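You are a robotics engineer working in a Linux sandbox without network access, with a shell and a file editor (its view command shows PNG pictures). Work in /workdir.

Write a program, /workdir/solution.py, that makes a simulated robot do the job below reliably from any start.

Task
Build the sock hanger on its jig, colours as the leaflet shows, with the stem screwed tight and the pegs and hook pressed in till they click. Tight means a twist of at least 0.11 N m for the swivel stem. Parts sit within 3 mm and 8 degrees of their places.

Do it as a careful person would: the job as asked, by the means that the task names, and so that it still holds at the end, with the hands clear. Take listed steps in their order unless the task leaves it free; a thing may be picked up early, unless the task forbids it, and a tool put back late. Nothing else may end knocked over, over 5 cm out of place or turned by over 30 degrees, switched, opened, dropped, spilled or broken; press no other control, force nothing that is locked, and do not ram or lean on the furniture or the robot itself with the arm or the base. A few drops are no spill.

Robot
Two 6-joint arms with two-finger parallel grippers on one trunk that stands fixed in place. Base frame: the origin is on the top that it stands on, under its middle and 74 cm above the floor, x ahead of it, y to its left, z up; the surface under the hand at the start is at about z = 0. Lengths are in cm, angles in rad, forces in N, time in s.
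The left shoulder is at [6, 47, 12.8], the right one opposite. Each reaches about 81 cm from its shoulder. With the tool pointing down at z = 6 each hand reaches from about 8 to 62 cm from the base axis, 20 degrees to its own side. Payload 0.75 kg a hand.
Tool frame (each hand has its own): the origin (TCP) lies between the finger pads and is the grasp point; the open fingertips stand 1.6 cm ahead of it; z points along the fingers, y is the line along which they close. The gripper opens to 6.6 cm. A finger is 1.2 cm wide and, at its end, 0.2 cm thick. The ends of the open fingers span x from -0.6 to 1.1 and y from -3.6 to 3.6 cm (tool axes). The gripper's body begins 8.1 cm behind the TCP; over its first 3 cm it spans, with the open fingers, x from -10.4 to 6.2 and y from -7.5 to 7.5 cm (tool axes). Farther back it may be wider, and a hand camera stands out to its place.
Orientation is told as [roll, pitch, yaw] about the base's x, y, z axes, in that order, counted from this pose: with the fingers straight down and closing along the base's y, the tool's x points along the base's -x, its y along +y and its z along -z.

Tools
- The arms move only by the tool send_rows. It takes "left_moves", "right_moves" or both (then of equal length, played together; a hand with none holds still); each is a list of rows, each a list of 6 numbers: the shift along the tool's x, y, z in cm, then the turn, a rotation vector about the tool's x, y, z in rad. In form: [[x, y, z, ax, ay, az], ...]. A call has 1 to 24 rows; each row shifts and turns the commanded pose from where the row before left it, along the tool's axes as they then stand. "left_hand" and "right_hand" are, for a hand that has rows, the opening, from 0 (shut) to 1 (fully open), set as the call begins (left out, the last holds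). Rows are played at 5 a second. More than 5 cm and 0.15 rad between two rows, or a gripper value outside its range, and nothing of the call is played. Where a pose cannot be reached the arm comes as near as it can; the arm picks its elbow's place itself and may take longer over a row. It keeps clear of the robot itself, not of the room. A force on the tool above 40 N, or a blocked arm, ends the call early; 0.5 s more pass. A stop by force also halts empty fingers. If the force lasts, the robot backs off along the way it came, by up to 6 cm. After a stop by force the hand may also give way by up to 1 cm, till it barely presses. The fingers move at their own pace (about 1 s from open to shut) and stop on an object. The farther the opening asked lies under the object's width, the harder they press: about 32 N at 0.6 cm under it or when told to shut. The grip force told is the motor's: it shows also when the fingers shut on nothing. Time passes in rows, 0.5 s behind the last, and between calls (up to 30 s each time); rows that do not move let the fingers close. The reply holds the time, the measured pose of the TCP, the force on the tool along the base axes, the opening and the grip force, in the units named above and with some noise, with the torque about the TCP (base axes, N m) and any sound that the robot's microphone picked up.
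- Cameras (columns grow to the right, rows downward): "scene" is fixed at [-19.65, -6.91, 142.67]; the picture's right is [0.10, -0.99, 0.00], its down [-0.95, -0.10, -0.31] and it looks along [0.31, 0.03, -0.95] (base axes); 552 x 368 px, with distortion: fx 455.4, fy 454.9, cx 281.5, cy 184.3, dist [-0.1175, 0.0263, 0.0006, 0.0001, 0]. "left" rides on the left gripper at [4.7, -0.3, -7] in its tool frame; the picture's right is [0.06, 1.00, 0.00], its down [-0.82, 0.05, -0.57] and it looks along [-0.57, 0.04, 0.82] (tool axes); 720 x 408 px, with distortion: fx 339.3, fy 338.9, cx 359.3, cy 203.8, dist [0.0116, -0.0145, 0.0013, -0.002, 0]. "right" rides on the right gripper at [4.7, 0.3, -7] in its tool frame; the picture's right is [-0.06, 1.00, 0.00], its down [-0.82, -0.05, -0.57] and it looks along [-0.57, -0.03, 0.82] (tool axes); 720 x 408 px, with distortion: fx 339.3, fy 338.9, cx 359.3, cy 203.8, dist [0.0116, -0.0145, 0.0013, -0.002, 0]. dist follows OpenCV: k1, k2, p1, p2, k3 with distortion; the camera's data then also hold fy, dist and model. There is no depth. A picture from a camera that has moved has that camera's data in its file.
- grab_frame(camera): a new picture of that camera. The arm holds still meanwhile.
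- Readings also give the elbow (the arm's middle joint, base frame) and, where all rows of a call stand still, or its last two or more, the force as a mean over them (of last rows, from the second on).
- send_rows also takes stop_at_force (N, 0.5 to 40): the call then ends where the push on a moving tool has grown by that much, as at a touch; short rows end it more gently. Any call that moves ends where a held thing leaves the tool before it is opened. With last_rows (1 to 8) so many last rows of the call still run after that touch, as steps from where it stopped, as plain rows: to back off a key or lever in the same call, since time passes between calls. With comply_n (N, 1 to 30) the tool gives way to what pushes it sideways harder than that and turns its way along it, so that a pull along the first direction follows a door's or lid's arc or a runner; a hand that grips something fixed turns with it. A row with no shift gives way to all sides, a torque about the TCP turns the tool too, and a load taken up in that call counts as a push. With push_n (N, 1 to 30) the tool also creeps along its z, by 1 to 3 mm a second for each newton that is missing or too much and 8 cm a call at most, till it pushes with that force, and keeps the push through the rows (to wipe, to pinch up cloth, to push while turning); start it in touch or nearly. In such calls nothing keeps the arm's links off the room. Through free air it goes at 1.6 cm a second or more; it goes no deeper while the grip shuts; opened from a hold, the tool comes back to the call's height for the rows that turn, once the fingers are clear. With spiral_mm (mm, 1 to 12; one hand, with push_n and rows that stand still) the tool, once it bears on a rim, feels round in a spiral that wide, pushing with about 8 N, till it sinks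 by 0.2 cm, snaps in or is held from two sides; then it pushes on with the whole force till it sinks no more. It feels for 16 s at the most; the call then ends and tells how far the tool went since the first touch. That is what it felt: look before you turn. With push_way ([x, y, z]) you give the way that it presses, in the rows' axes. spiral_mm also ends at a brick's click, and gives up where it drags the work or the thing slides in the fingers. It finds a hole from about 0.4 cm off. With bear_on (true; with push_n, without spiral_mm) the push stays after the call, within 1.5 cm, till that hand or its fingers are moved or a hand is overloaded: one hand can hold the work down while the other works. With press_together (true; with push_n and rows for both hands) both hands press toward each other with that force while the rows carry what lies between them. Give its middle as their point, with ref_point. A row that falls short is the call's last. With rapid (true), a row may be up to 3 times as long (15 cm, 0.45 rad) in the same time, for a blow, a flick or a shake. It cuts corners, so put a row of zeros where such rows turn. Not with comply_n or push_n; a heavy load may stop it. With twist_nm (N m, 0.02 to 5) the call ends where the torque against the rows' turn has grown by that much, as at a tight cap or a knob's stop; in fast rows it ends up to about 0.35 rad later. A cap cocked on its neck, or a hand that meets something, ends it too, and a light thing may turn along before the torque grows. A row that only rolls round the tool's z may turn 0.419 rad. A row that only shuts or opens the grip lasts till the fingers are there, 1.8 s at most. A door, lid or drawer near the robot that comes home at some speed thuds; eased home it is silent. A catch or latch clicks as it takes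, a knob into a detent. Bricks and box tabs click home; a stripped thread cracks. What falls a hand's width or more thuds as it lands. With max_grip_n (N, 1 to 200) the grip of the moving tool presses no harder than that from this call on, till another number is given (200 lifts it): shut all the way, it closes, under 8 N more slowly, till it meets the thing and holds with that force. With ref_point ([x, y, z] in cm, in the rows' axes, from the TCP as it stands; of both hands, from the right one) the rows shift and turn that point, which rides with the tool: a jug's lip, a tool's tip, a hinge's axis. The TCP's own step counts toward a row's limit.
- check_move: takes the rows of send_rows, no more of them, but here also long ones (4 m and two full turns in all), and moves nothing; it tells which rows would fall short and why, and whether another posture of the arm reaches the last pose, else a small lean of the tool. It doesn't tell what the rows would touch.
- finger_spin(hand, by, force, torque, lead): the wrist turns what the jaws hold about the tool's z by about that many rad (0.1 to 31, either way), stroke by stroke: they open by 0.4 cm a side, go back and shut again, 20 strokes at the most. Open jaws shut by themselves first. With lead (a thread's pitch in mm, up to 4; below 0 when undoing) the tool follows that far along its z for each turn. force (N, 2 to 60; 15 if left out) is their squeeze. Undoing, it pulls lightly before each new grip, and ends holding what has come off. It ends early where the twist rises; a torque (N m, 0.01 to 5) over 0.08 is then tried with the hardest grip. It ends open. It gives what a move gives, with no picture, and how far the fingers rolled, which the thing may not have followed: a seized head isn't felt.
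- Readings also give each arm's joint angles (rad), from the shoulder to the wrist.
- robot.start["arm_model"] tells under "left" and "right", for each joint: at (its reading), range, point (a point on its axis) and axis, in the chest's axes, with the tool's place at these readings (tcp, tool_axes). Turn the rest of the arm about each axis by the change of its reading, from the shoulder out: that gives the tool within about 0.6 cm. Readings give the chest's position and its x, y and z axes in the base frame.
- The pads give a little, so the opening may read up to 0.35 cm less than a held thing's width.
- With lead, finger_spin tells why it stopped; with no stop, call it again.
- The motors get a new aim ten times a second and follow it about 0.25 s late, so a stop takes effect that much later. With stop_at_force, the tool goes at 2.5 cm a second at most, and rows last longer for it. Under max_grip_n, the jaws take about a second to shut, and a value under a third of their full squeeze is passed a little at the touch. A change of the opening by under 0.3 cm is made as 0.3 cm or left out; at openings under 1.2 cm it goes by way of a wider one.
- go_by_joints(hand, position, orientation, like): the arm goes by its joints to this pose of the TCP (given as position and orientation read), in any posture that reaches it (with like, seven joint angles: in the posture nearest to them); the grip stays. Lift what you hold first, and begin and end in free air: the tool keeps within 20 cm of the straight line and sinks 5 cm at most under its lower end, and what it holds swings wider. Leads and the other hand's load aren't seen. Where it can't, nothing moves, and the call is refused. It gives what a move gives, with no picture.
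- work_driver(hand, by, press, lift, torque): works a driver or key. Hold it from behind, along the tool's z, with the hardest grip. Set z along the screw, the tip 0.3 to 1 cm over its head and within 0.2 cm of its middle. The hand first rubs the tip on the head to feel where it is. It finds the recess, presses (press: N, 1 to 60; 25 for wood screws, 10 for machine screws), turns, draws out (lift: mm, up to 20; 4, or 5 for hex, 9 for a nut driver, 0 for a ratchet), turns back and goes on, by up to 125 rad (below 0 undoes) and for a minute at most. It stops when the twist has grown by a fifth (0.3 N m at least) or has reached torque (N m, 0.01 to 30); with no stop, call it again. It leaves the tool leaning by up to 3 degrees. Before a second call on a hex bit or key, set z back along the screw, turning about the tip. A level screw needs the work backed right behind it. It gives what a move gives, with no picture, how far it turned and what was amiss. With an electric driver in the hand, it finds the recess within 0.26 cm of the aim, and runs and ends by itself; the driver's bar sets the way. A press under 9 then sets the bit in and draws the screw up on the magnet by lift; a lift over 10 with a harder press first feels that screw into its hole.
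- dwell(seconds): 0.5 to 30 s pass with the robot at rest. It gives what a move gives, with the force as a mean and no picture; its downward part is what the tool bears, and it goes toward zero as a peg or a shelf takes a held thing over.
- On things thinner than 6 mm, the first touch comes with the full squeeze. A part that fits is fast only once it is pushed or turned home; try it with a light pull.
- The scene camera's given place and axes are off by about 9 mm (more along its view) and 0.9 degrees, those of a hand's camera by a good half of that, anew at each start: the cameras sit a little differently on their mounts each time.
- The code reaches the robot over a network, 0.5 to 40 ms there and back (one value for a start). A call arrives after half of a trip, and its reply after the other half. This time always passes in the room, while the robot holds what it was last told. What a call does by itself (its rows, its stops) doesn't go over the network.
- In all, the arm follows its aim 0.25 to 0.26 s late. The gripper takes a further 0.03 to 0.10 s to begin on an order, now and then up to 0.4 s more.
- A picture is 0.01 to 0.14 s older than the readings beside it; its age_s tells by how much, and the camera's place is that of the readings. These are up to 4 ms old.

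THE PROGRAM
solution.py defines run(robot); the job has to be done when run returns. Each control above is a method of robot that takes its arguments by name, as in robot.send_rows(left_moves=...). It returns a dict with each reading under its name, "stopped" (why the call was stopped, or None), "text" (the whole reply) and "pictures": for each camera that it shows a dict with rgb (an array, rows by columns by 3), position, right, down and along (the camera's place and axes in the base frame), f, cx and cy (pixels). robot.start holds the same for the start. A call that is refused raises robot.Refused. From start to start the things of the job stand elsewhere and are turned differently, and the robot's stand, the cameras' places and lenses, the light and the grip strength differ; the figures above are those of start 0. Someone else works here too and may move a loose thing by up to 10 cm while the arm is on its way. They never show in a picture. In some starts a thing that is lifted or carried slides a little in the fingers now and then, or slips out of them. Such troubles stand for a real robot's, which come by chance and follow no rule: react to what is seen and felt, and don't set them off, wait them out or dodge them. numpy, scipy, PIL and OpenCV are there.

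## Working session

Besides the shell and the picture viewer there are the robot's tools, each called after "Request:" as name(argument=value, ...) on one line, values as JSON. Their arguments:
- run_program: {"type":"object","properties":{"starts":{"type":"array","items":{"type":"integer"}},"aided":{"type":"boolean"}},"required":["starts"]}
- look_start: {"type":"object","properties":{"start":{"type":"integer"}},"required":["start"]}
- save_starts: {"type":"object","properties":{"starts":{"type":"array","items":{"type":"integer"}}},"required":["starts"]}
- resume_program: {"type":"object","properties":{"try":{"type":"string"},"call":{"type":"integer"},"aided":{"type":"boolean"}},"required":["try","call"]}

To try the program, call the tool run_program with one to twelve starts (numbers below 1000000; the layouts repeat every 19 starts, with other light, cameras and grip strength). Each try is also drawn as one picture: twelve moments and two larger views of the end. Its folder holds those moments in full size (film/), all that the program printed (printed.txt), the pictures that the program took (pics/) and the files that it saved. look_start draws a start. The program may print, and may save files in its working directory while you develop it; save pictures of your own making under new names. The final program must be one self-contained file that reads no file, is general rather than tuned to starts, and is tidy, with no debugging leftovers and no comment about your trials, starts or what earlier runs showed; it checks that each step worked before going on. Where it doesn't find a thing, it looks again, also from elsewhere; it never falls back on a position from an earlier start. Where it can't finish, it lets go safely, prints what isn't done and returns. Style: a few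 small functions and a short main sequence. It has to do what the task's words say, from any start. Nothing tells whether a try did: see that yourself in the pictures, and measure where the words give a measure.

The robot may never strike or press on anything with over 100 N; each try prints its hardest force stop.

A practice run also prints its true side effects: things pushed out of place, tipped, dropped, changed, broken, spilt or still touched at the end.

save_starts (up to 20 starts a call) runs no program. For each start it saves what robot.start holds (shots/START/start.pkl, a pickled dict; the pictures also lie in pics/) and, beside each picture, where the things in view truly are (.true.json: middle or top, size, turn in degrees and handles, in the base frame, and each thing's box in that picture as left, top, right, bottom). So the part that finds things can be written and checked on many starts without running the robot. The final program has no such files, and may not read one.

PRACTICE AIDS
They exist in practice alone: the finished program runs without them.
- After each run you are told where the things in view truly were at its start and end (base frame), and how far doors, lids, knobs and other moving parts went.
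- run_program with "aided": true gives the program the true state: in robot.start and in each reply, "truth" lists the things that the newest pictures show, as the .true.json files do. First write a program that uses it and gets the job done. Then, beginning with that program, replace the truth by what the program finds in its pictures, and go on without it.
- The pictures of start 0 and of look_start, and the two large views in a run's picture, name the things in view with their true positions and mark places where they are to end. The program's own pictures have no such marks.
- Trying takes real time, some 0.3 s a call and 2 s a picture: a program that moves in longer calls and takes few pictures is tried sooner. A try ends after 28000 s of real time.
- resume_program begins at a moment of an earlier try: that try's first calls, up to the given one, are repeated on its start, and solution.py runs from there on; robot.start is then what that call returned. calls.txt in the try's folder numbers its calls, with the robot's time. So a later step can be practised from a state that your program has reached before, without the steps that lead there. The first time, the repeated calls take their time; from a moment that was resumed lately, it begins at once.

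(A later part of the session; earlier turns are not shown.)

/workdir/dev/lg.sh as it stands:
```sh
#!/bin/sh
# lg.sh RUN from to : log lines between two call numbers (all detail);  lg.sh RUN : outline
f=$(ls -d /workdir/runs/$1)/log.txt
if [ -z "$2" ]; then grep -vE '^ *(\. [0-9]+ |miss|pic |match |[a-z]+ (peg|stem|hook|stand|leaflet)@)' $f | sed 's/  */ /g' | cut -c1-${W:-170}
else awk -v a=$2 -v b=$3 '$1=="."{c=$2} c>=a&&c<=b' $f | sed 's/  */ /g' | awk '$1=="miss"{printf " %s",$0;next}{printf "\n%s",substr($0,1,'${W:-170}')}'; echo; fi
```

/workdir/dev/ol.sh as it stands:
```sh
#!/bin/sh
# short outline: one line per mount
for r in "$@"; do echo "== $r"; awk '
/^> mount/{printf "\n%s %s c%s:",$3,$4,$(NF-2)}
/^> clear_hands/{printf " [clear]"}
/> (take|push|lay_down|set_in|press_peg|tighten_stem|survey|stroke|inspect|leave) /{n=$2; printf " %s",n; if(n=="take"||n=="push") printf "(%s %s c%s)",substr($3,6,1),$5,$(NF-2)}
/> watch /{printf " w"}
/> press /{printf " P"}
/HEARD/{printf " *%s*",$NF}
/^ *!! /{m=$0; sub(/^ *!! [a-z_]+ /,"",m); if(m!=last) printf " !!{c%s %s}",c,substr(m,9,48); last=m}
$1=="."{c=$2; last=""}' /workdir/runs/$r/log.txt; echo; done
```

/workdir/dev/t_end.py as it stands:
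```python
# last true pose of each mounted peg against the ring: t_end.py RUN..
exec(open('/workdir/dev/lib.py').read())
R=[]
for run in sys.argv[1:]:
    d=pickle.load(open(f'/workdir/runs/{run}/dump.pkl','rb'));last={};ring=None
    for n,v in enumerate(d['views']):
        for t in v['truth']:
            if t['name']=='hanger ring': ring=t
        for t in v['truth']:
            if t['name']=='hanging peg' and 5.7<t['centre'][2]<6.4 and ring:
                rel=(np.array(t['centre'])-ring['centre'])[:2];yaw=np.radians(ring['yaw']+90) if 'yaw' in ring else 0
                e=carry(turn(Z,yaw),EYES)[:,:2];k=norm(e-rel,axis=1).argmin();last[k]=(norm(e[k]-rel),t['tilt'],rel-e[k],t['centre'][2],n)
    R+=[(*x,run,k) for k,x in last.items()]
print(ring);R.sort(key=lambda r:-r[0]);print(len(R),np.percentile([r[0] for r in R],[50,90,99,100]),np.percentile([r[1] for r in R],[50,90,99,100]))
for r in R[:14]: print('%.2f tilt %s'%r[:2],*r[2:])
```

Request:
run_program(starts=[107,108,109,110,111,112,113,114,115,116,117,118], aided=true)

```text
start 107: the program ran to its end; ended at 2544 s after 1324 calls; force stops 0; side effects: none; picture: runs/058_start107/film.png
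truly, at the start (base frame, cm): hanging peg middle [30.0, 33.2, 0.8], turned 8.0 degrees; hanging peg middle [32.5, -39.2, 1.0], turned 57.0 degrees; hanging peg middle [47.1, 16.7, 0.8], turned 15.0 degrees; hanging peg middle [32.6, -21.7, 0.8], turned 23.0 degrees; hanging peg middle [50.5, -29.2, 0.8], turned -105.0 degrees; hanging peg middle [53.3, 12.2, 0.8], turned -66.0 degrees; hanging peg middle [43.8, -22.7, 0.8], turned -58.0 degrees; hanging peg middle [35.0, 18.7, 0.8], turned 176.0 degrees; hanging peg middle [54.3, 20.9, 0.8], turned -117.0 degrees; hanging peg middle [16.5, -29.2, 0.8], turned 115.0 degrees; hanging peg middle [55.3, 28.7, 0.8], turned 64.0 degrees; swivel stem middle [49.6, 24.5, 10.5], turned -96.0 degrees; swivel hook middle [42.8, -32.0, 12.1], turned -90.0 degrees; hanger ring middle [36.0, -5.0, 8.9], turned -90.0 degrees; peg stand middle [34.5, -32.0, 4.3], turned -90.0 degrees; peg stand middle [41.3, 25.4, 4.3], turned -96.0 degrees
truly, at the end (base frame, cm): hanging peg middle [36.0, 6.5, 6.0], turned 176.0 degrees; hanging peg middle [24.5, -4.9, 6.0], turned -166.0 degrees; hanging peg middle [47.5, -5.0, 6.1], turned -164.0 degrees; hanging peg middle [36.0, -16.4, 6.0], turned -167.0 degrees; hanging peg middle [27.9, 3.1, 6.1], turned -164.0 degrees; hanging peg middle [44.1, 3.1, 6.1], turned 166.0 degrees; hanging peg middle [27.9, -13.1, 6.0], turned -68.0 degrees; hanging peg middle [44.1, -13.1, 6.0], turned 92.0 degrees; hanging peg middle [40.2, -9.2, 6.0], turned 172.0 degrees; hanging peg middle [40.2, -0.8, 6.0], turned -80.0 degrees; hanging peg middle [31.8, -0.7, 6.0], turned 84.0 degrees; hanging peg middle [31.8, -9.2, 6.0], turned -80.0 degrees; swivel stem middle [36.0, -5.0, 11.9], turned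 -137.0 degrees; swivel hook middle [36.0, -5.0, 18.5], turned -112.0 degrees; peg stand middle [34.5, -32.0, 4.3], turned -90.0 degrees; peg stand middle [37.2, 26.4, 4.3], turned -95.0 degrees
Trouble: the white peg did not click
Trouble: the white peg does not go into its seat
The hanger is built.
calls 1324 pics 232 real 2657 cpu 293

start 108: the program ran to its end; ended at 1613 s after 850 calls; force stops 0; side effects: none; picture: runs/058_start108/film.png
truly, at the start (base frame, cm): hanging peg middle [20.0, 26.0, 0.8], turned -97.0 degrees; hanging peg middle [20.1, -6.9, 0.8], turned 62.0 degrees; hanging peg middle [28.1, 40.6, 0.8], turned 10.0 degrees; hanging peg middle [18.4, -19.5, 0.8], turned 82.0 degrees; hanging peg middle [20.2, -24.0, 0.8], turned 72.0 degrees; hanging peg middle [50.3, 27.4, 0.8], turned -113.0 degrees; hanging peg middle [47.3, -10.0, 0.8], turned 106.0 degrees; hanging peg middle [23.7, 43.1, 0.8], turned -15.0 degrees; hanging peg middle [47.2, 37.2, 0.8], turned 134.0 degrees; hanging peg middle [19.1, 32.8, 0.8], turned -15.0 degrees; hanging peg middle [52.2, -18.8, 0.8], turned 92.0 degrees; swivel stem middle [42.8, 32.0, 10.5], turned -90.0 degrees; swivel hook middle [44.2, -27.7, 12.1], turned -105.0 degrees; hanger ring middle [36.0, 5.0, 8.9], turned -90.0 degrees; peg stand middle [36.1, -25.6, 4.3], turned -105.0 degrees; peg stand middle [34.5, 32.0, 4.3], turned -90.0 degrees
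truly, at the end (base frame, cm): hanging peg middle [24.4, 4.8, 6.0], turned 168.0 degrees; hanging peg middle [47.4, 4.8, 6.1], turned -170.0 degrees; hanging peg middle [35.9, -6.5, 6.0], turned 171.0 degrees; hanging peg middle [36.0, 16.5, 6.0], turned -141.0 degrees; hanging peg middle [44.1, -3.2, 6.0], turned -170.0 degrees; hanging peg middle [44.1, 13.0, 6.0], turned -170.0 degrees; hanging peg middle [27.9, 13.1, 6.0], turned -70.0 degrees; hanging peg middle [27.8, -3.2, 6.0], turned 80.0 degrees; hanging peg middle [31.7, 0.7, 6.0], turned 72.0 degrees; hanging peg middle [40.3, 0.7, 6.1], turned 101.0 degrees; hanging peg middle [31.6, 9.2, 6.0], turned 81.0 degrees; hanging peg middle [40.2, 9.2, 6.1], turned -166.0 degrees; swivel stem middle [35.9, 4.9, 11.9], turned -118.0 degrees; swivel hook middle [35.9, 4.9, 18.5], turned -112.0 degrees; peg stand middle [34.4, 32.1, 4.3], turned -90.0 degrees; peg stand middle [35.9, -25.6, 4.3], turned -105.0 degrees
The hanger is built.
calls 850 pics 118 real 1852 cpu 82

start 109: the program ran to its end; ended at 1704 s after 876 calls; force stops 0; side effects: none; picture: runs/058_start109/film.png
truly, at the start (base frame, cm): hanging peg middle [36.9, 22.2, 0.9], turned -1.0 degrees; hanging peg middle [39.1, -33.8, 0.8], turned -65.0 degrees; hanging peg middle [52.1, 22.7, 0.8], turned 2.0 degrees; hanging peg middle [44.0, -11.1, 0.8], turned -5.0 degrees; hanging peg middle [18.5, -17.9, 0.8], turned 95.0 degrees; hanging peg middle [17.9, 35.8, 0.8], turned 116.0 degrees; hanging peg middle [50.7, -22.3, 0.8], turned -84.0 degrees; hanging peg middle [48.1, 32.7, 0.8], turned -82.0 degrees; hanging peg middle [43.2, 41.2, 0.8], turned -39.0 degrees; hanging peg middle [13.7, -15.1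, 0.9], turned -145.0 degrees; hanging peg middle [17.4, 22.1, 0.8], turned -135.0 degrees; hanging peg middle [17.7, -27.8, 0.8], turned 47.0 degrees; swivel stem middle [42.8, 32.0, 10.5], turned -90.0 degrees; swivel hook middle [39.9, -20.7, 12.1], turned -88.0 degrees; hanger ring middle [36.0, 5.0, 8.9], turned -90.0 degrees; peg stand middle [31.6, -21.0, 4.3], turned -88.0 degrees
truly, at the end (base frame, cm): hanging peg middle [24.5, 5.0, 6.0], turned 169.0 degrees; hanging peg middle [36.0, 16.5, 6.0], turned -162.0 degrees; hanging peg middle [47.5, 5.0, 6.1], turned 100.0 degrees; hanging peg middle [36.0, -6.4, 6.0], turned 159.0 degrees; hanging peg middle [27.8, -3.1, 6.0], turned -76.0 degrees; hanging peg middle [27.8, 13.2, 6.0], turned 73.0 degrees; hanging peg middle [44.2, 13.2, 6.0], turned -99.0 degrees; hanging peg middle [44.1, -3.0, 6.0], turned 170.0 degrees; hanging peg middle [31.7, 9.2, 6.1], turned 168.0 degrees; hanging peg middle [40.2, 0.8, 6.1], turned -79.0 degrees; hanging peg middle [40.2, 9.3, 6.0], turned 170.0 degrees; hanging peg middle [31.6, 0.8, 6.0], turned -79.0 degrees; swivel stem middle [36.0, 5.1, 11.9], turned -123.0 degrees; swivel hook middle [36.0, 5.0, 18.5], turned -113.0 degrees; peg stand middle [34.4, 32.0, 4.3], turned -90.0 degrees; peg stand middle [31.5, -21.0, 4.3], turned -88.0 degrees
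The hanger is built.
calls 876 pics 119 real 1931 cpu 102

start 110: the program ran to its end; ended at 1688 s after 888 calls; force stops 0; side effects: none; picture: runs/058_start110/film.png
truly, at the start (base frame, cm): hanging peg middle [55.8, 21.9, 0.8], turned -106.0 degrees; hanging peg middle [42.6, -20.0, 0.8], turned 54.0 degrees; hanging peg middle [17.7, 29.7, 0.8], turned 113.0 degrees; hanging peg middle [20.5, -28.4, 0.8], turned 109.0 degrees; hanging peg middle [18.5, -39.4, 0.8], turned -80.0 degrees; hanging peg middle [22.6, 12.6, 0.8], turned 135.0 degrees; hanging peg middle [35.3, -40.5, 0.8], turned 33.0 degrees; hanging peg middle [51.4, 32.3, 0.8], turned 118.0 degrees; hanging peg middle [44.9, 30.1, 1.0], turned 155.0 degrees; hanging peg middle [17.5, -20.8, 0.8], turned -55.0 degrees; hanging peg middle [18.1, 13.3, 0.8], turned -104.0 degrees; hanging peg middle [38.6, -41.9, 0.8], turned 18.0 degrees; swivel stem middle [49.8, 23.9, 10.5], turned -73.0 degrees; swivel hook middle [42.8, -32.0, 12.1], turned -90.0 degrees; peg stand middle [34.5, -32.0, 4.3], turned -90.0 degrees; hanger ring middle [36.0, -5.0, 8.9], turned -90.0 degrees
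truly, at the end (base frame, cm): hanging peg middle [36.0, 6.5, 6.0], turned -168.0 degrees; hanging peg middle [24.5, -5.0, 6.0], turned -164.0 degrees; hanging peg middle [47.5, -4.9, 6.0], turned 169.0 degrees; hanging peg middle [36.0, -16.5, 6.0], turned -161.0 degrees; hanging peg middle [44.1, 3.0, 6.1], turned -165.0 degrees; hanging peg middle [27.8, -13.1, 6.0], turned 77.0 degrees; hanging peg middle [28.0, 3.1, 6.0], turned -78.0 degrees; hanging peg middle [44.2, -13.1, 6.0], turned 96.0 degrees; hanging peg middle [40.3, -9.3, 6.0], turned 79.0 degrees; hanging peg middle [40.4, -0.7, 6.1], turned -73.0 degrees; hanging peg middle [31.8, -0.7, 6.0], turned 169.0 degrees; hanging peg middle [31.8, -9.2, 6.0], turned -169.0 degrees; swivel stem middle [36.0, -5.0, 11.9], turned -115.0 degrees; swivel hook middle [36.0, -5.0, 18.5], turned -114.0 degrees; peg stand middle [34.4, -32.0, 4.3], turned -90.0 degrees; peg stand middle [41.8, 21.5, 4.3], turned -73.0 degrees
The hanger is built.
calls 888 pics 136 real 1894 cpu 93

start 111: the program ran to its end; ended at 1809 s after 1020 calls; force stops 0; side effects: none; picture: runs/058_start111/film.png
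truly, at the start (base frame, cm): hanging peg middle [38.2, 44.4, 0.9], turned -167.0 degrees; hanging peg middle [48.6, -34.7, 0.9], turned -107.0 degrees; hanging peg middle [31.8, 23.4, 0.8], turned -14.0 degrees; hanging peg middle [37.5, -11.4, 0.8], turned 143.0 degrees; hanging peg middle [21.1, -24.2, 0.8], turned -94.0 degrees; hanging peg middle [53.3, 31.9, 0.8], turned -147.0 degrees; hanging peg middle [25.8, 34.5, 0.9], turned -4.0 degrees; hanging peg middle [31.8, 47.7, 0.8], turned 105.0 degrees; hanging peg middle [19.5, -30.6, 0.8], turned -4.0 degrees; hanging peg middle [27.7, 45.0, 0.8], turned 9.0 degrees; hanging peg middle [26.4, -30.9, 0.8], turned 151.0 degrees; swivel stem middle [48.0, 34.2, 10.5], turned -102.0 degrees; swivel hook middle [52.6, -25.7, 12.1], turned -98.0 degrees; hanger ring middle [36.0, 5.0, 8.9], turned -90.0 degrees; peg stand middle [44.3, -24.6, 4.3], turned -98.0 degrees; peg stand middle [39.8, 35.8, 4.3], turned -102.0 degrees
truly, at the end (base frame, cm): hanging peg middle [35.9, -6.5, 6.0], turned 168.0 degrees; hanging peg middle [24.5, 4.9, 6.1], turned -80.0 degrees; hanging peg middle [47.4, 4.9, 6.0], turned 163.0 degrees; hanging peg middle [36.0, 16.4, 6.0], turned -102.0 degrees; hanging peg middle [44.0, 13.1, 6.0], turned -101.0 degrees; hanging peg middle [27.9, 13.1, 6.0], turned 79.0 degrees; hanging peg middle [44.1, -3.2, 6.0], turned -180.0 degrees; hanging peg middle [27.8, -3.2, 6.0], turned 66.0 degrees; hanging peg middle [31.7, 0.7, 6.0], turned 75.0 degrees; hanging peg middle [31.8, 9.2, 6.0], turned -80.0 degrees; hanging peg middle [40.3, 0.7, 6.1], turned 81.0 degrees; hanging peg middle [40.2, 9.1, 6.0], turned -170.0 degrees; swivel stem middle [35.9, 4.9, 11.9], turned -140.0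 degrees; swivel hook middle [35.9, 4.9, 18.5], turned -114.0 degrees; peg stand middle [39.6, 33.1, 4.3], turned -94.0 degrees; peg stand middle [40.5, -24.6, 4.3], turned -98.0 degrees
The hanger is built.
calls 1020 pics 192 real 2052 cpu 133

start 112: the program ran to its end; ended at 1867 s after 1045 calls; force stops 0; side effects: none; picture: runs/058_start112/film.png
truly, at the start (base frame, cm): hanging peg middle [37.1, 24.8, 0.8], turned 7.0 degrees; hanging peg middle [13.8, -18.3, 0.8], turned -126.0 degrees; hanging peg middle [16.4, -20.7, 0.8], turned 65.0 degrees; hanging peg middle [28.2, -27.0, 1.0], turned 60.0 degrees; hanging peg middle [33.7, 39.3, 1.1], turned -126.0 degrees; hanging peg middle [20.6, 25.9, 0.8], turned -58.0 degrees; hanging peg middle [42.5, 24.4, 1.0], turned -166.0 degrees; hanging peg middle [17.5, -29.1, 0.8], turned 132.0 degrees; hanging peg middle [21.8, 38.7, 0.8], turned 12.0 degrees; hanging peg middle [47.0, -30.9, 0.8], turned -166.0 degrees; swivel stem middle [42.8, 32.0, 10.5], turned -90.0 degrees; swivel hook middle [37.7, -21.1, 12.1], turned -90.0 degrees; peg stand middle [29.4, -21.1, 4.3], turned -90.0 degrees; hanger ring middle [36.0, 5.0, 8.9], turned -90.0 degrees; peg stand middle [34.5, 32.0, 4.3], turned -90.0 degrees
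truly, at the end (base frame, cm): hanging peg middle [36.0, -6.5, 6.0], turned 168.0 degrees; hanging peg middle [47.6, 4.9, 6.1], turned -106.0 degrees; hanging peg middle [24.5, 4.9, 6.0], turned 172.0 degrees; hanging peg middle [36.0, 16.4, 6.0], turned -166.0 degrees; hanging peg middle [27.9, 13.1, 6.0], turned -101.0 degrees; hanging peg middle [44.2, 13.1, 6.0], turned 84.0 degrees; hanging peg middle [44.1, -3.2, 6.0], turned -163.0 degrees; hanging peg middle [27.9, -3.2, 6.0], turned 77.0 degrees; hanging peg middle [31.7, 9.1, 6.0], turned 169.0 degrees; hanging peg middle [40.3, 9.2, 6.0], turned -105.0 degrees; hanging peg middle [40.2, 0.6, 6.0], turned 170.0 degrees; hanging peg middle [31.8, 0.7, 6.0], turned -75.0 degrees; swivel stem middle [36.0, 4.9, 11.9], turned -145.0 degrees; swivel hook middle [36.0, 4.9, 18.5], turned -113.0 degrees; peg stand middle [34.0, 35.2, 4.3], turned -97.0 degrees; peg stand middle [25.7, -21.1, 4.3], turned -90.0 degrees
Trouble: the yellow peg did not click
The hanger is built.
calls 1045 pics 193 real 2146 cpu 145

start 113: the program ran to its end; ended at 1593 s after 816 calls; force stops 0; side effects: none; picture: runs/058_start113/film.png
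truly, at the start (base frame, cm): hanging peg middle [35.0, 26.5, 1.0], turned -44.0 degrees; hanging peg middle [29.5, -43.4, 0.8], turned 174.0 degrees; hanging peg middle [43.3, 31.2, 0.8], turned -101.0 degrees; hanging peg middle [38.0, -22.1, 0.8], turned 104.0 degrees; hanging peg middle [20.6, -30.5, 0.8], turned -101.0 degrees; hanging peg middle [29.8, 12.4, 1.0], turned -33.0 degrees; hanging peg middle [51.4, -28.8, 0.8], turned -21.0 degrees; hanging peg middle [16.8, 13.9, 0.8], turned 89.0 degrees; hanging peg middle [19.4, 18.9, 0.8], turned 100.0 degrees; hanging peg middle [19.8, -19.5, 0.8], turned -110.0 degrees; hanging peg middle [52.0, 12.5, 0.8], turned -59.0 degrees; hanging peg middle [23.9, -41.3, 0.9], turned -101.0 degrees; swivel stem middle [42.6, 18.5, 10.5], turned -94.0 degrees; swivel hook middle [42.8, -32.0, 12.1], turned -90.0 degrees; hanger ring middle [36.0, -5.0, 8.9], turned -90.0 degrees; peg stand middle [34.5, -32.0, 4.3], turned -90.0 degrees
truly, at the end (base frame, cm): hanging peg middle [24.6, -4.9, 6.0], turned 134.0 degrees; hanging peg middle [36.1, 6.5, 6.0], turned -171.0 degrees; hanging peg middle [47.5, -5.1, 6.0], turned 160.0 degrees; hanging peg middle [36.0, -16.5, 6.0], turned -169.0 degrees; hanging peg middle [27.8, -13.1, 6.1], turned -78.0 degrees; hanging peg middle [44.1, -13.2, 6.0], turned 79.0 degrees; hanging peg middle [27.9, 3.1, 6.0], turned -171.0 degrees; hanging peg middle [44.1, 3.1, 6.1], turned 78.0 degrees; hanging peg middle [31.7, -9.2, 6.0], turned 74.0 degrees; hanging peg middle [40.4, -0.8, 6.1], turned -80.0 degrees; hanging peg middle [31.7, -0.7, 6.1], turned 79.0 degrees; hanging peg middle [40.2, -9.3, 6.0], turned -80.0 degrees; swivel stem middle [36.0, -5.0, 11.9],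 turned -126.0 degrees; swivel hook middle [36.0, -5.0, 18.5], turned -112.0 degrees; peg stand middle [34.2, -32.0, 4.3], turned -90.0 degrees; peg stand middle [33.6, 22.0, 4.3], turned -101.0 degrees
The hanger is built.
calls 816 pics 130 real 1846 cpu 117

start 114: the program ran to its end; ended at 1752 s after 922 calls; force stops 0; side effects: none; picture: runs/058_start114/film.png
truly, at the start (base frame, cm): hanging peg middle [43.4, 34.9, 0.8], turned -92.0 degrees; hanging peg middle [13.0, -24.4, 0.8], turned -22.0 degrees; hanging peg middle [12.9, 23.8, 0.8], turned -103.0 degrees; hanging peg middle [21.0, -35.3, 0.8], turned 23.0 degrees; hanging peg middle [31.4, -16.2, 0.9], turned -49.0 degrees; hanging peg middle [39.8, 18.0, 0.8], turned 131.0 degrees; hanging peg middle [42.5, -25.7, 0.8], turned 87.0 degrees; hanging peg middle [43.9, 30.4, 0.8], turned -122.0 degrees; hanging peg middle [26.2, 35.1, 0.8], turned -19.0 degrees; hanging peg middle [38.6, -16.4, 0.8], turned -126.0 degrees; hanging peg middle [36.3, 16.3, 0.9], turned -56.0 degrees; hanging peg middle [14.0, -12.8, 0.8], turned -29.0 degrees; swivel stem middle [38.7, 28.0, 10.5], turned -88.0 degrees; swivel hook middle [37.8, -27.0, 12.1], turned -90.0 degrees; hanger ring middle [31.0, 0.0, 8.9], turned -90.0 degrees; peg stand middle [29.5, -27.0, 4.3], turned -90.0 degrees
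truly, at the end (base frame, cm): hanging peg middle [42.6, 0.0, 6.1], turned 79.0 degrees; hanging peg middle [31.0, 11.4, 6.0], turned -157.0 degrees; hanging peg middle [19.5, 0.0, 6.0], turned 80.0 degrees; hanging peg middle [30.9, -11.5, 6.0], turned -163.0 degrees; hanging peg middle [39.1, 8.1, 6.0], turned 15.0 degrees; hanging peg middle [22.9, -8.1, 6.0], turned 97.0 degrees; hanging peg middle [39.1, -8.1, 6.1], turned -163.0 degrees; hanging peg middle [22.8, 8.1, 6.0], turned 169.0 degrees; hanging peg middle [35.2, -4.3, 6.0], turned 79.0 degrees; hanging peg middle [35.2, 4.2, 6.0], turned -79.0 degrees; hanging peg middle [26.8, 4.2, 6.0], turned 72.0 degrees; hanging peg middle [26.7, -4.2, 6.1], turned -79.0 degrees; swivel stem middle [31.0, 0.0, 11.9], turned -110.0 degrees; swivel hook middle [31.0, 0.0, 18.5], turned -113.0 degrees; peg stand middle [30.3, 27.7, 4.3], turned -87.0 degrees; peg stand middle [28.9, -24.2, 4.3], turned -98.0 degrees
The hanger is built.
calls 922 pics 134 real 2028 cpu 110

start 115: the program ran to its end; ended at 1862 s after 1010 calls; force stops 0; side effects: none; picture: runs/058_start115/film.png
truly, at the start (base frame, cm): hanging peg middle [21.8, 14.0, 0.8], turned 9.0 degrees; hanging peg middle [18.0, -16.3, 0.8], turned 125.0 degrees; hanging peg middle [36.4, 9.8, 0.8], turned -23.0 degrees; hanging peg middle [35.0, -22.4, 0.8], turned 165.0 degrees; hanging peg middle [30.4, -43.0, 0.8], turned -173.0 degrees; hanging peg middle [11.6, 20.9, 0.8], turned 83.0 degrees; hanging peg middle [44.0, -24.0, 0.8], turned -170.0 degrees; hanging peg middle [17.0, 27.6, 1.0], turned -128.0 degrees; hanging peg middle [52.6, 11.0, 0.8], turned -89.0 degrees; hanging peg middle [19.4, -31.1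, 0.8], turned 17.0 degrees; hanging peg middle [31.4, 27.8, 1.0], turned -112.0 degrees; hanging peg middle [38.6, -45.3, 0.8], turned -68.0 degrees; swivel stem middle [32.2, 21.6, 10.5], turned -86.0 degrees; swivel hook middle [42.9, -34.4, 12.1], turned -83.0 degrees; hanger ring middle [36.0, -5.0, 8.9], turned -90.0 degrees; peg stand middle [24.0, 21.0, 4.3], turned -86.0 degrees
truly, at the end (base frame, cm): hanging peg middle [36.0, -16.5, 6.0], turned 157.0 degrees; hanging peg middle [47.5, -5.1, 6.0], turned -106.0 degrees; hanging peg middle [24.5, -5.0, 6.1], turned 118.0 degrees; hanging peg middle [36.0, 6.4, 6.0], turned -165.0 degrees; hanging peg middle [44.1, -13.2, 6.0], turned -101.0 degrees; hanging peg middle [27.9, -13.2, 6.0], turned 153.0 degrees; hanging peg middle [27.8, 3.1, 6.0], turned -150.0 degrees; hanging peg middle [44.0, 3.0, 6.1], turned 153.0 degrees; hanging peg middle [31.7, -0.9, 6.0], turned 171.0 degrees; hanging peg middle [40.2, -9.3, 6.0], turned 165.0 degrees; hanging peg middle [40.2, -0.7, 6.1], turned 168.0 degrees; hanging peg middle [31.7, -9.3, 6.0], turned -171.0 degrees; swivel stem middle [36.0, -5.1, 11.9], turned -94.0 degrees; swivel hook middle [36.0, -5.1, 18.5], turned -111.0 degrees; peg stand middle [33.7, -32.3, 4.3], turned -88.0 degrees; peg stand middle [25.6, 24.0, 4.3], turned -86.0 degrees
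Trouble: something is in the way of the right hand
The hanger is built.
calls 1010 pics 178 real 2103 cpu 132

start 116: the program ran to its end; ended at 1627 s after 867 calls; force stops 0; side effects: none; picture: runs/058_start116/film.png
truly, at the start (base frame, cm): hanging peg middle [19.1, 30.2, 0.8], turned -51.0 degrees; hanging peg middle [50.0, -12.6, 0.8], turned 113.0 degrees; hanging peg middle [39.7, 21.1, 0.8], turned -151.0 degrees; hanging peg middle [51.0, -2.9, 0.8], turned -136.0 degrees; hanging peg middle [17.8, -5.3, 0.8], turned 95.0 degrees; hanging peg middle [37.9, 43.5, 0.8], turned 118.0 degrees; hanging peg middle [20.3, -25.2, 0.8], turned 96.0 degrees; hanging peg middle [21.4, 43.5, 0.8], turned 102.0 degrees; hanging peg middle [18.2, 36.6, 0.8], turned -56.0 degrees; hanging peg middle [31.8, -13.4, 1.0], turned -56.0 degrees; hanging peg middle [50.8, 36.4, 0.8], turned -143.0 degrees; hanging peg middle [40.5, -12.0, 0.9], turned -39.0 degrees; swivel stem middle [42.8, 32.0, 10.5], turned -90.0 degrees; swivel hook middle [42.8, -22.0, 12.1], turned -90.0 degrees; hanger ring middle [36.0, 5.0, 8.9], turned -90.0 degrees; peg stand middle [34.5, 32.0, 4.3], turned -90.0 degrees
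truly, at the end (base frame, cm): hanging peg middle [36.0, 16.4, 6.1], turned 169.0 degrees; hanging peg middle [47.4, 4.8, 6.1], turned -171.0 degrees; hanging peg middle [35.9, -6.5, 6.0], turned 170.0 degrees; hanging peg middle [24.5, 4.9, 6.1], turned -122.0 degrees; hanging peg middle [44.2, 13.1, 6.0], turned -98.0 degrees; hanging peg middle [27.8, 13.1, 6.0], turned 80.0 degrees; hanging peg middle [44.1, -3.2, 6.0], turned -93.0 degrees; hanging peg middle [27.9, -3.2, 6.1], turned 145.0 degrees; hanging peg middle [40.3, 0.7, 6.1], turned 67.0 degrees; hanging peg middle [31.7, 9.2, 6.0], turned -74.0 degrees; hanging peg middle [40.2, 9.1, 6.0], turned -163.0 degrees; hanging peg middle [31.7, 0.7, 6.0], turned 17.0 degrees; swivel stem middle [35.9, 5.0, 11.9], turned -130.0 degrees; swivel hook middle [35.9, 4.9, 18.5], turned -109.0 degrees; peg stand middle [34.4, 32.0, 4.3], turned -90.0 degrees; peg stand middle [34.4, -22.1, 4.3], turned -90.0 degrees
The hanger is built.
calls 867 pics 116 real 1836 cpu 77

start 117: the program ran to its end; ended at 1534 s after 840 calls; force stops 0; side effects: none; picture: runs/058_start117/film.png
truly, at the start (base frame, cm): hanging peg middle [34.2, 23.8, 0.8], turned -178.0 degrees; hanging peg middle [18.0, -10.4, 0.9], turned -58.0 degrees; hanging peg middle [19.8, 34.8, 0.8], turned 80.0 degrees; hanging peg middle [27.6, -39.0, 0.8], turned -10.0 degrees; hanging peg middle [37.6, -37.2, 0.8], turned -148.0 degrees; hanging peg middle [48.4, 32.2, 0.8], turned 79.0 degrees; hanging peg middle [23.3, -10.0, 0.9], turned 93.0 degrees; hanging peg middle [25.4, 40.9, 0.8], turned -46.0 degrees; hanging peg middle [23.6, 22.5, 0.9], turned -85.0 degrees; hanging peg middle [31.7, -35.2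, 0.9], turned -150.0 degrees; hanging peg middle [18.8, 24.9, 0.8], turned 48.0 degrees; hanging peg middle [21.0, -24.0, 0.8], turned -97.0 degrees; swivel stem middle [42.8, 32.0, 10.5], turned -90.0 degrees; swivel hook middle [45.3, -26.3, 12.1], turned -90.0 degrees; hanger ring middle [36.0, 5.0, 8.9], turned -90.0 degrees; peg stand middle [37.0, -26.3, 4.3], turned -90.0 degrees
truly, at the end (base frame, cm): hanging peg middle [36.0, -6.5, 6.0], turned 168.0 degrees; hanging peg middle [24.5, 4.9, 6.0], turned -80.0 degrees; hanging peg middle [47.4, 4.8, 6.1], turned 161.0 degrees; hanging peg middle [36.0, 16.4, 6.0], turned -112.0 degrees; hanging peg middle [27.9, -3.2, 6.1], turned -77.0 degrees; hanging peg middle [44.1, -3.2, 6.0], turned 85.0 degrees; hanging peg middle [27.9, 13.1, 6.1], turned -79.0 degrees; hanging peg middle [44.1, 13.1, 6.0], turned 102.0 degrees; hanging peg middle [40.2, 0.6, 6.1], turned 165.0 degrees; hanging peg middle [40.2, 9.2, 6.1], turned -105.0 degrees; hanging peg middle [31.7, 9.2, 6.0], turned 74.0 degrees; hanging peg middle [31.7, 0.7, 6.0], turned -160.0 degrees; swivel stem middle [36.0, 4.9, 11.9], turned -152.0 degrees; swivel hook middle [36.0, 4.9, 18.5], turned -116.0 degrees; peg stand middle [34.1, 35.3, 4.3], turned -91.0 degrees; peg stand middle [36.9, -26.3, 4.3], turned -90.0 degrees
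The hanger is built.
calls 840 pics 131 real 1757 cpu 87

start 118: the program ran to its end; ended at 1905 s after 1049 calls; force stops 0; side effects: none; picture: runs/058_start118/film.png
truly, at the start (base frame, cm): hanging peg middle [37.9, 43.4, 0.8], turned 147.0 degrees; hanging peg middle [42.4, -33.9, 0.8], turned 4.0 degrees; hanging peg middle [34.5, 22.7, 0.8], turned -177.0 degrees; hanging peg middle [21.2, -31.6, 0.8], turned 136.0 degrees; hanging peg middle [34.8, -33.8, 0.8], turned -131.0 degrees; hanging peg middle [29.4, 27.7, 0.9], turned -21.0 degrees; hanging peg middle [34.1, -11.7, 0.8], turned -23.0 degrees; hanging peg middle [43.3, 24.0, 0.8], turned -119.0 degrees; hanging peg middle [56.5, 32.4, 0.8], turned 64.0 degrees; hanging peg middle [47.9, -10.8, 0.8], turned 180.0 degrees; hanging peg middle [55.4, 38.1, 0.8], turned 18.0 degrees; hanging peg middle [39.9, -13.7, 0.8], turned -165.0 degrees; swivel stem middle [48.7, 35.5, 10.5], turned -72.0 degrees; swivel hook middle [42.8, -22.0, 12.1], turned -90.0 degrees; hanger ring middle [36.0, 5.0, 8.9], turned -90.0 degrees; peg stand middle [34.5, -22.0, 4.3], turned -90.0 degrees
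truly, at the end (base frame, cm): hanging peg middle [47.5, 4.9, 6.1], turned 92.0 degrees; hanging peg middle [35.9, 16.4, 6.1], turned -126.0 degrees; hanging peg middle [35.9, -6.5, 6.0], turned 170.0 degrees; hanging peg middle [24.4, 5.0, 6.0], turned -13.0 degrees; hanging peg middle [44.2, 13.1, 6.0], turned -101.0 degrees; hanging peg middle [44.1, -3.1, 6.1], turned 168.0 degrees; hanging peg middle [27.9, 13.1, 6.0], turned -69.0 degrees; hanging peg middle [27.9, -3.2, 6.0], turned 80.0 degrees; hanging peg middle [31.8, 0.7, 6.0], turned 80.0 degrees; hanging peg middle [40.2, 9.1, 6.1], turned -169.0 degrees; hanging peg middle [31.7, 9.2, 6.0], turned 73.0 degrees; hanging peg middle [40.2, 0.6, 6.1], turned -166.0 degrees; swivel stem middle [35.9, 4.9, 11.9], turned -112.0 degrees; swivel hook middle [35.9, 4.9, 18.5], turned -106.0 degrees; peg stand middle [40.3, 35.8, 4.3], turned -75.0 degrees; peg stand middle [33.8, -25.2, 4.3], turned -84.0 degrees
The hanger is built.
calls 1049 pics 185 real 2126 cpu 141
```

```bash
cd /workdir; export OMP_NUM_THREADS=1; python dev/t_pr.py $(cd runs; ls -d 058*) | grep -v "^ \[\|^\[\["; python dev/t_end.py $(cd runs; ls -d 058*) | sed -n 2,7p; sh dev/ol.sh 058_start107 058_start112 058_start115 | grep -E "==|!!|c[0-9]+: inspect" | cut -c1-700
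```

```text
142 cols: reach miss_r miss_t first_r snap_r snap_t peg_r peg_t tilt steps F off left
30 42 11 mean [40.31  0.01  0.03  0.   -0.02 -0.03  0.01  0.06  0.59  3.18 14.22  0.09  0.48] 
         sd   [0.36 0.07 0.07 0.06 0.05 0.09 0.04 0.07 0.56 1.03 3.92 0.04 0.12]
42 46 29 mean [44.18  0.02 -0.    0.06 -0.    0.01  0.03  0.    0.66  3.62 13.82  0.06  0.59] 
         sd   [1.4  0.06 0.07 0.1  0.08 0.08 0.04 0.04 0.76 1.13 3.27 0.03 0.21]
46 50 23 mean [47.91  0.01 -0.01  0.1   0.05 -0.01  0.01  0.    0.83  3.83 15.09  0.06  0.59] 
         sd   [1.36 0.06 0.07 0.15 0.12 0.05 0.05 0.04 1.17 1.13 3.79 0.03 0.21]
50 54 47 mean [51.36 -0.   -0.    0.07 -0.01 -0.01  0.02  0.01  0.61  4.68 15.5   0.07  0.75] 
         sd   [1.06 0.06 0.06 0.07 0.09 0.09 0.05 0.05 0.59 1.2  3.42 0.03 0.23]
57 70 32 mean [58.28  0.02  0.03  0.2  -0.1   0.03  0.04 -0.02  2.25  4.09 15.07  0.09  0.9 ] 
         sd   [0.65 0.06 0.06 0.11 0.11 0.13 0.06 0.07 1.44 0.95 3.26 0.05 0.25]
corr drift-lean -0.261474529025603 -0.2819871431742835 -0.40075848153484767
tilt hist [60 48 18  9  3  4]
144 [0.08 0.15 0.19 0.2 ] [1. 3. 5. 5.]
0.20 tilt 5 [0.2 0. ] 6.1 133 058_start114 4
0.20 tilt 3 [ 0.  -0.2] 6.1 117 058_start108 4
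0.17 tilt 0 [ 0.17 -0.03] 6.0 118 058_start109 8
0.17 tilt 1 [ 0.17 -0.03] 6.0 192 058_start112 8
0.17 tilt 2 [ 0.17 -0.03] 6.0 115 058_start116 8
== 058_start107
white peg(11.5,0.0) c546: take(l 0.80 c551) set_in w w leave press_peg P !!{c617 'the white peg did not click')} [clear]
white peg(11.5,0.0) c620: inspect survey *snap* leave
white peg(0.0,11.5) c681: take(l 0.80 c684) set_in w w w w w w w !!{c739 'the white peg does not go into its seat')} [clear] lay_down
white peg(0.0,11.5) c751: inspect survey take(l 0.80 c804) set_in w w leave press_peg P *snap*
== 058_start112
yellow peg(8.1,8.1) c617: take(l 0.80 c622) set_in w w leave press_peg P !!{c670 'the yellow peg did not click')} [clear]
yellow peg(8.1,8.1) c674: inspect survey press_peg P *snap*
== 058_start115
red peg(4.2,-4.2) c235: take(r 0.80 c238) lay_down take(r 0.80 c262) set_in !!{c282 'something is in the way of the right hand')} [clear] lay_down
red peg(4.2,-4.2) c295: inspect survey take(r 0.80 c347) set_in w w leave press_peg P *snap*
```

```bash
cd /workdir; ls; wc -l src/*; sh dev/lg.sh 058_start112 645 672
```

```text
__pycache__
dev
pics
runs
shots
solution.py
src
start0
tmp
  342 src/a_base.py
  232 src/b_vision.py
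  158 src/c_things.py
  220 src/d_bench.py
  333 src/e_handling.py
  319 src/f_job.py
 1604 total

 . 646 1162.5 l 5 [44.6 14.2 17.12] F [-3.5, 2.7, -0.3] Tz -0.01 w 2.22 32.2 q [ 1.55 0.61 -1.92]   miss [ 0.08 -0.04 0.15]
 . 647 1164.2 l 5 [44.8 14.1 15.85] F [0.6, 0.0, 3.2] Tz 0.0 w 2.22 33.2 q [ 1.59 0.61 -1.97]   miss [ 0.27 -0.13 0.13]
 . 648 1165.6 l 4 [44.6 14.21 15.69] F [4.2, -0.9, -1.2] Tz -0.02 w 2.22 33.5 q [ 1.6 0.61 -1.97]   miss [ 0.08 -0.03 -0.03]
 . 649 1167.2 l 4 [44.65 14.06 14.48] F [0.0, 0.1, 0.8] Tz 0.09 w 2.22 33.0 q [ 1.65 0.61 -2.04]   miss [ 0.12 -0.17 0.01]
 . 650 1168.5 l 3 [44.65 14.2 14.37] F [3.1, -1.0, -1.2] Tz -0.04 w 2.22 33.4 q [ 1.63 0.61 -2.02]   miss [ 0.12 -0.03 -0.1 ]
 > watch left view124 [arr] call 650 ev 165
 pic 126 right call 651 [27.88 2.66 21.86]
 < watch yellow peg@[44.86 13.69 13.91][-0.01 0.02 1. ] hold [0.15 0. 0.7 ] [-0.88 0. -0.47] TRUE-EST [0.03 0.03 0.09] tilt 2/1 cpu 0.1
 . 652 1170.3 l 4 [44.72 13.99 13.8 ] F [-0.1, 2.6, 6.4] Tz -0.01 w 2.22 33.3 q [ 1.7 0.62 -2.1 ]   miss [ 0.19 -0.24 0.83]
 . 653 1171.6 l 4 [44.71 13.99 13.79] F [0.3, 0.8, 8.9] Tz -0.02 w 2.22 33.2 q [ 1.72 0.62 -2.11]   miss [ 0.19 -0.25 0.82]
 . 654 1173.0 l 4 [44.65 14.03 13.52] F [0.5, 0.9, 9.2] Tz -0.02 w 2.22 33.3 q [ 1.71 0.61 -2.12]   miss [ 0.12 -0.2 0.55]
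 . 655 1174.4 l 4 [44.65 14.04 13.48] F [1.8, 0.1, 10.7] Tz 0.07 w 2.22 32.8 q [ 1.71 0.62 -2.12]   miss [ 0.12 -0.19 0.51]
 . 656 1175.7 l 4 [44.58 14.13 13.37] F [1.0, -1.0, 9.4] Tz 0.05 w 2.22 33.5 q [ 1.7 0.62 -2.11]   miss [ 0.05 -0.11 0.4 ]
 > leave left yellow peg(8.1,8.1) call 656 ev 166
 . 657 1177.3 l 2 [44.57 14.14 13.35] F [0.3, -0.2, -0.5] Tz -0.05 w 3.33 0.1 q [ 1.7 0.62 -2.11] 
 . 658 1179.0 l 6 [42.81 18.4 17.55] F [4.4, -1.6, -0.7] Tz 0.07 w 3.33 0.0 q [ 1.44 0.66 -1.86]   miss [-0.39 0.65 -1.57]
 > press_peg yellow peg(8.1,8.1) call 658 ev 167
 . 659 1183.4 r 19 [ 34.9 -41.74 35.5 ] F [3.1, 1.5, 2.4] Tz -0.06 w 6.59 0.1 q [0.01 1.7 0.01] 
 . 660 1188.8 l 24 [45.82 14.53 18.7 ] F [-5.9, 4.4, -1.4] Tz 0.05 w 0.86 0.0 q [-0.05 1.5 -2.24] 
 . 661 1189.7 l 2 [46.31 15.12 19.18] F [-6.0, 5.6, -2.4] Tz 0.03 w 0.86 0.1 q [-0.12 1.55 -2.26] 
 . 662 1192.0 l 8 [45.13 13.86 16.21] F [-6.3, 5.1, -1.5] Tz 0.03 w 0.86 0.0 q [-0.04 1.56 -2.39]   miss [0.59 0.16 0.19]
 . 663 1193.3 l 4 [44.94 13.79 16.14] F [-5.5, 4.1, -2.2] Tz 0.05 w 0.86 0.0 q [-0.02 1.58 -2.41]   miss [0.4 0.1 0.12]
 . 664 1194.6 l 4 [44.72 13.77 16.13] F [-4.6, 2.5, -1.6] Tz 0.04 w 0.86 0.2 q [-0.01 1.59 -2.42]   miss [0.18 0.07 0.1 ]
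 . 665 1195.8 l 3 [44.64 13.67 16.09] F [-3.8, 3.4, -0.4] Tz 0.07 w 0.86 0.1 q [ 0. 1.59 -2.43]   miss [ 0.09 -0.03 0.07]
 > press left arr call 665 ev 168
 . 666 1199.5 l 16 [45.08 13.58 12.47] F [-5.1, 3.5, 13.8] Tz 0.03 w 0.9 1.1 q [ 0. 1.47 -2.44] 
 . 667 1200.4 l 2 [45.09 13.6 12.46] F [-4.5, 4.4, 17.0] Tz -0.02 w 0.9 1.2 q [ 0. 1.47 -2.44] 
 . 668 1201.4 l 2 [45.08 13.63 12.36] F [-1.2, 1.6, 24.0] Tz -0.06 w 0.9 1.7 q [ 0. 1.47 -2.44] 
 . 669 1202.5 l 3 [45.22 13.52 12.52] F [-2.8, 3.0, -1.2] Tz 0.01 w 0.86 0.2 q [-0. 1.47 -2.44] 
 . 670 1204.0 l 5 [44.54 13.96 17.54] F [-0.5, 0.7, -2.8] Tz 0.02 w 0.86 0.0 q [ 0. 1.66 -2.44]   miss [-0.01 0.27 -0.68]
!! mount Trouble('the yellow peg did not click')
> clear_hands call 670 ev 169
 . 671 1209.4 l 24 [36.14 41.95 34.46] F [3.7, -0.8, 4.0] Tz -0.04 w 0.86 0.0 q [ 0.02 1.71 -0.32] 
 . 672 1210.7 l 4 [33.3 44.43 35.28] F [2.2, -0.1, 4.0] Tz -0.06 w 0.86 0.1 q [ 0.03 1.72 -0.04] 
```

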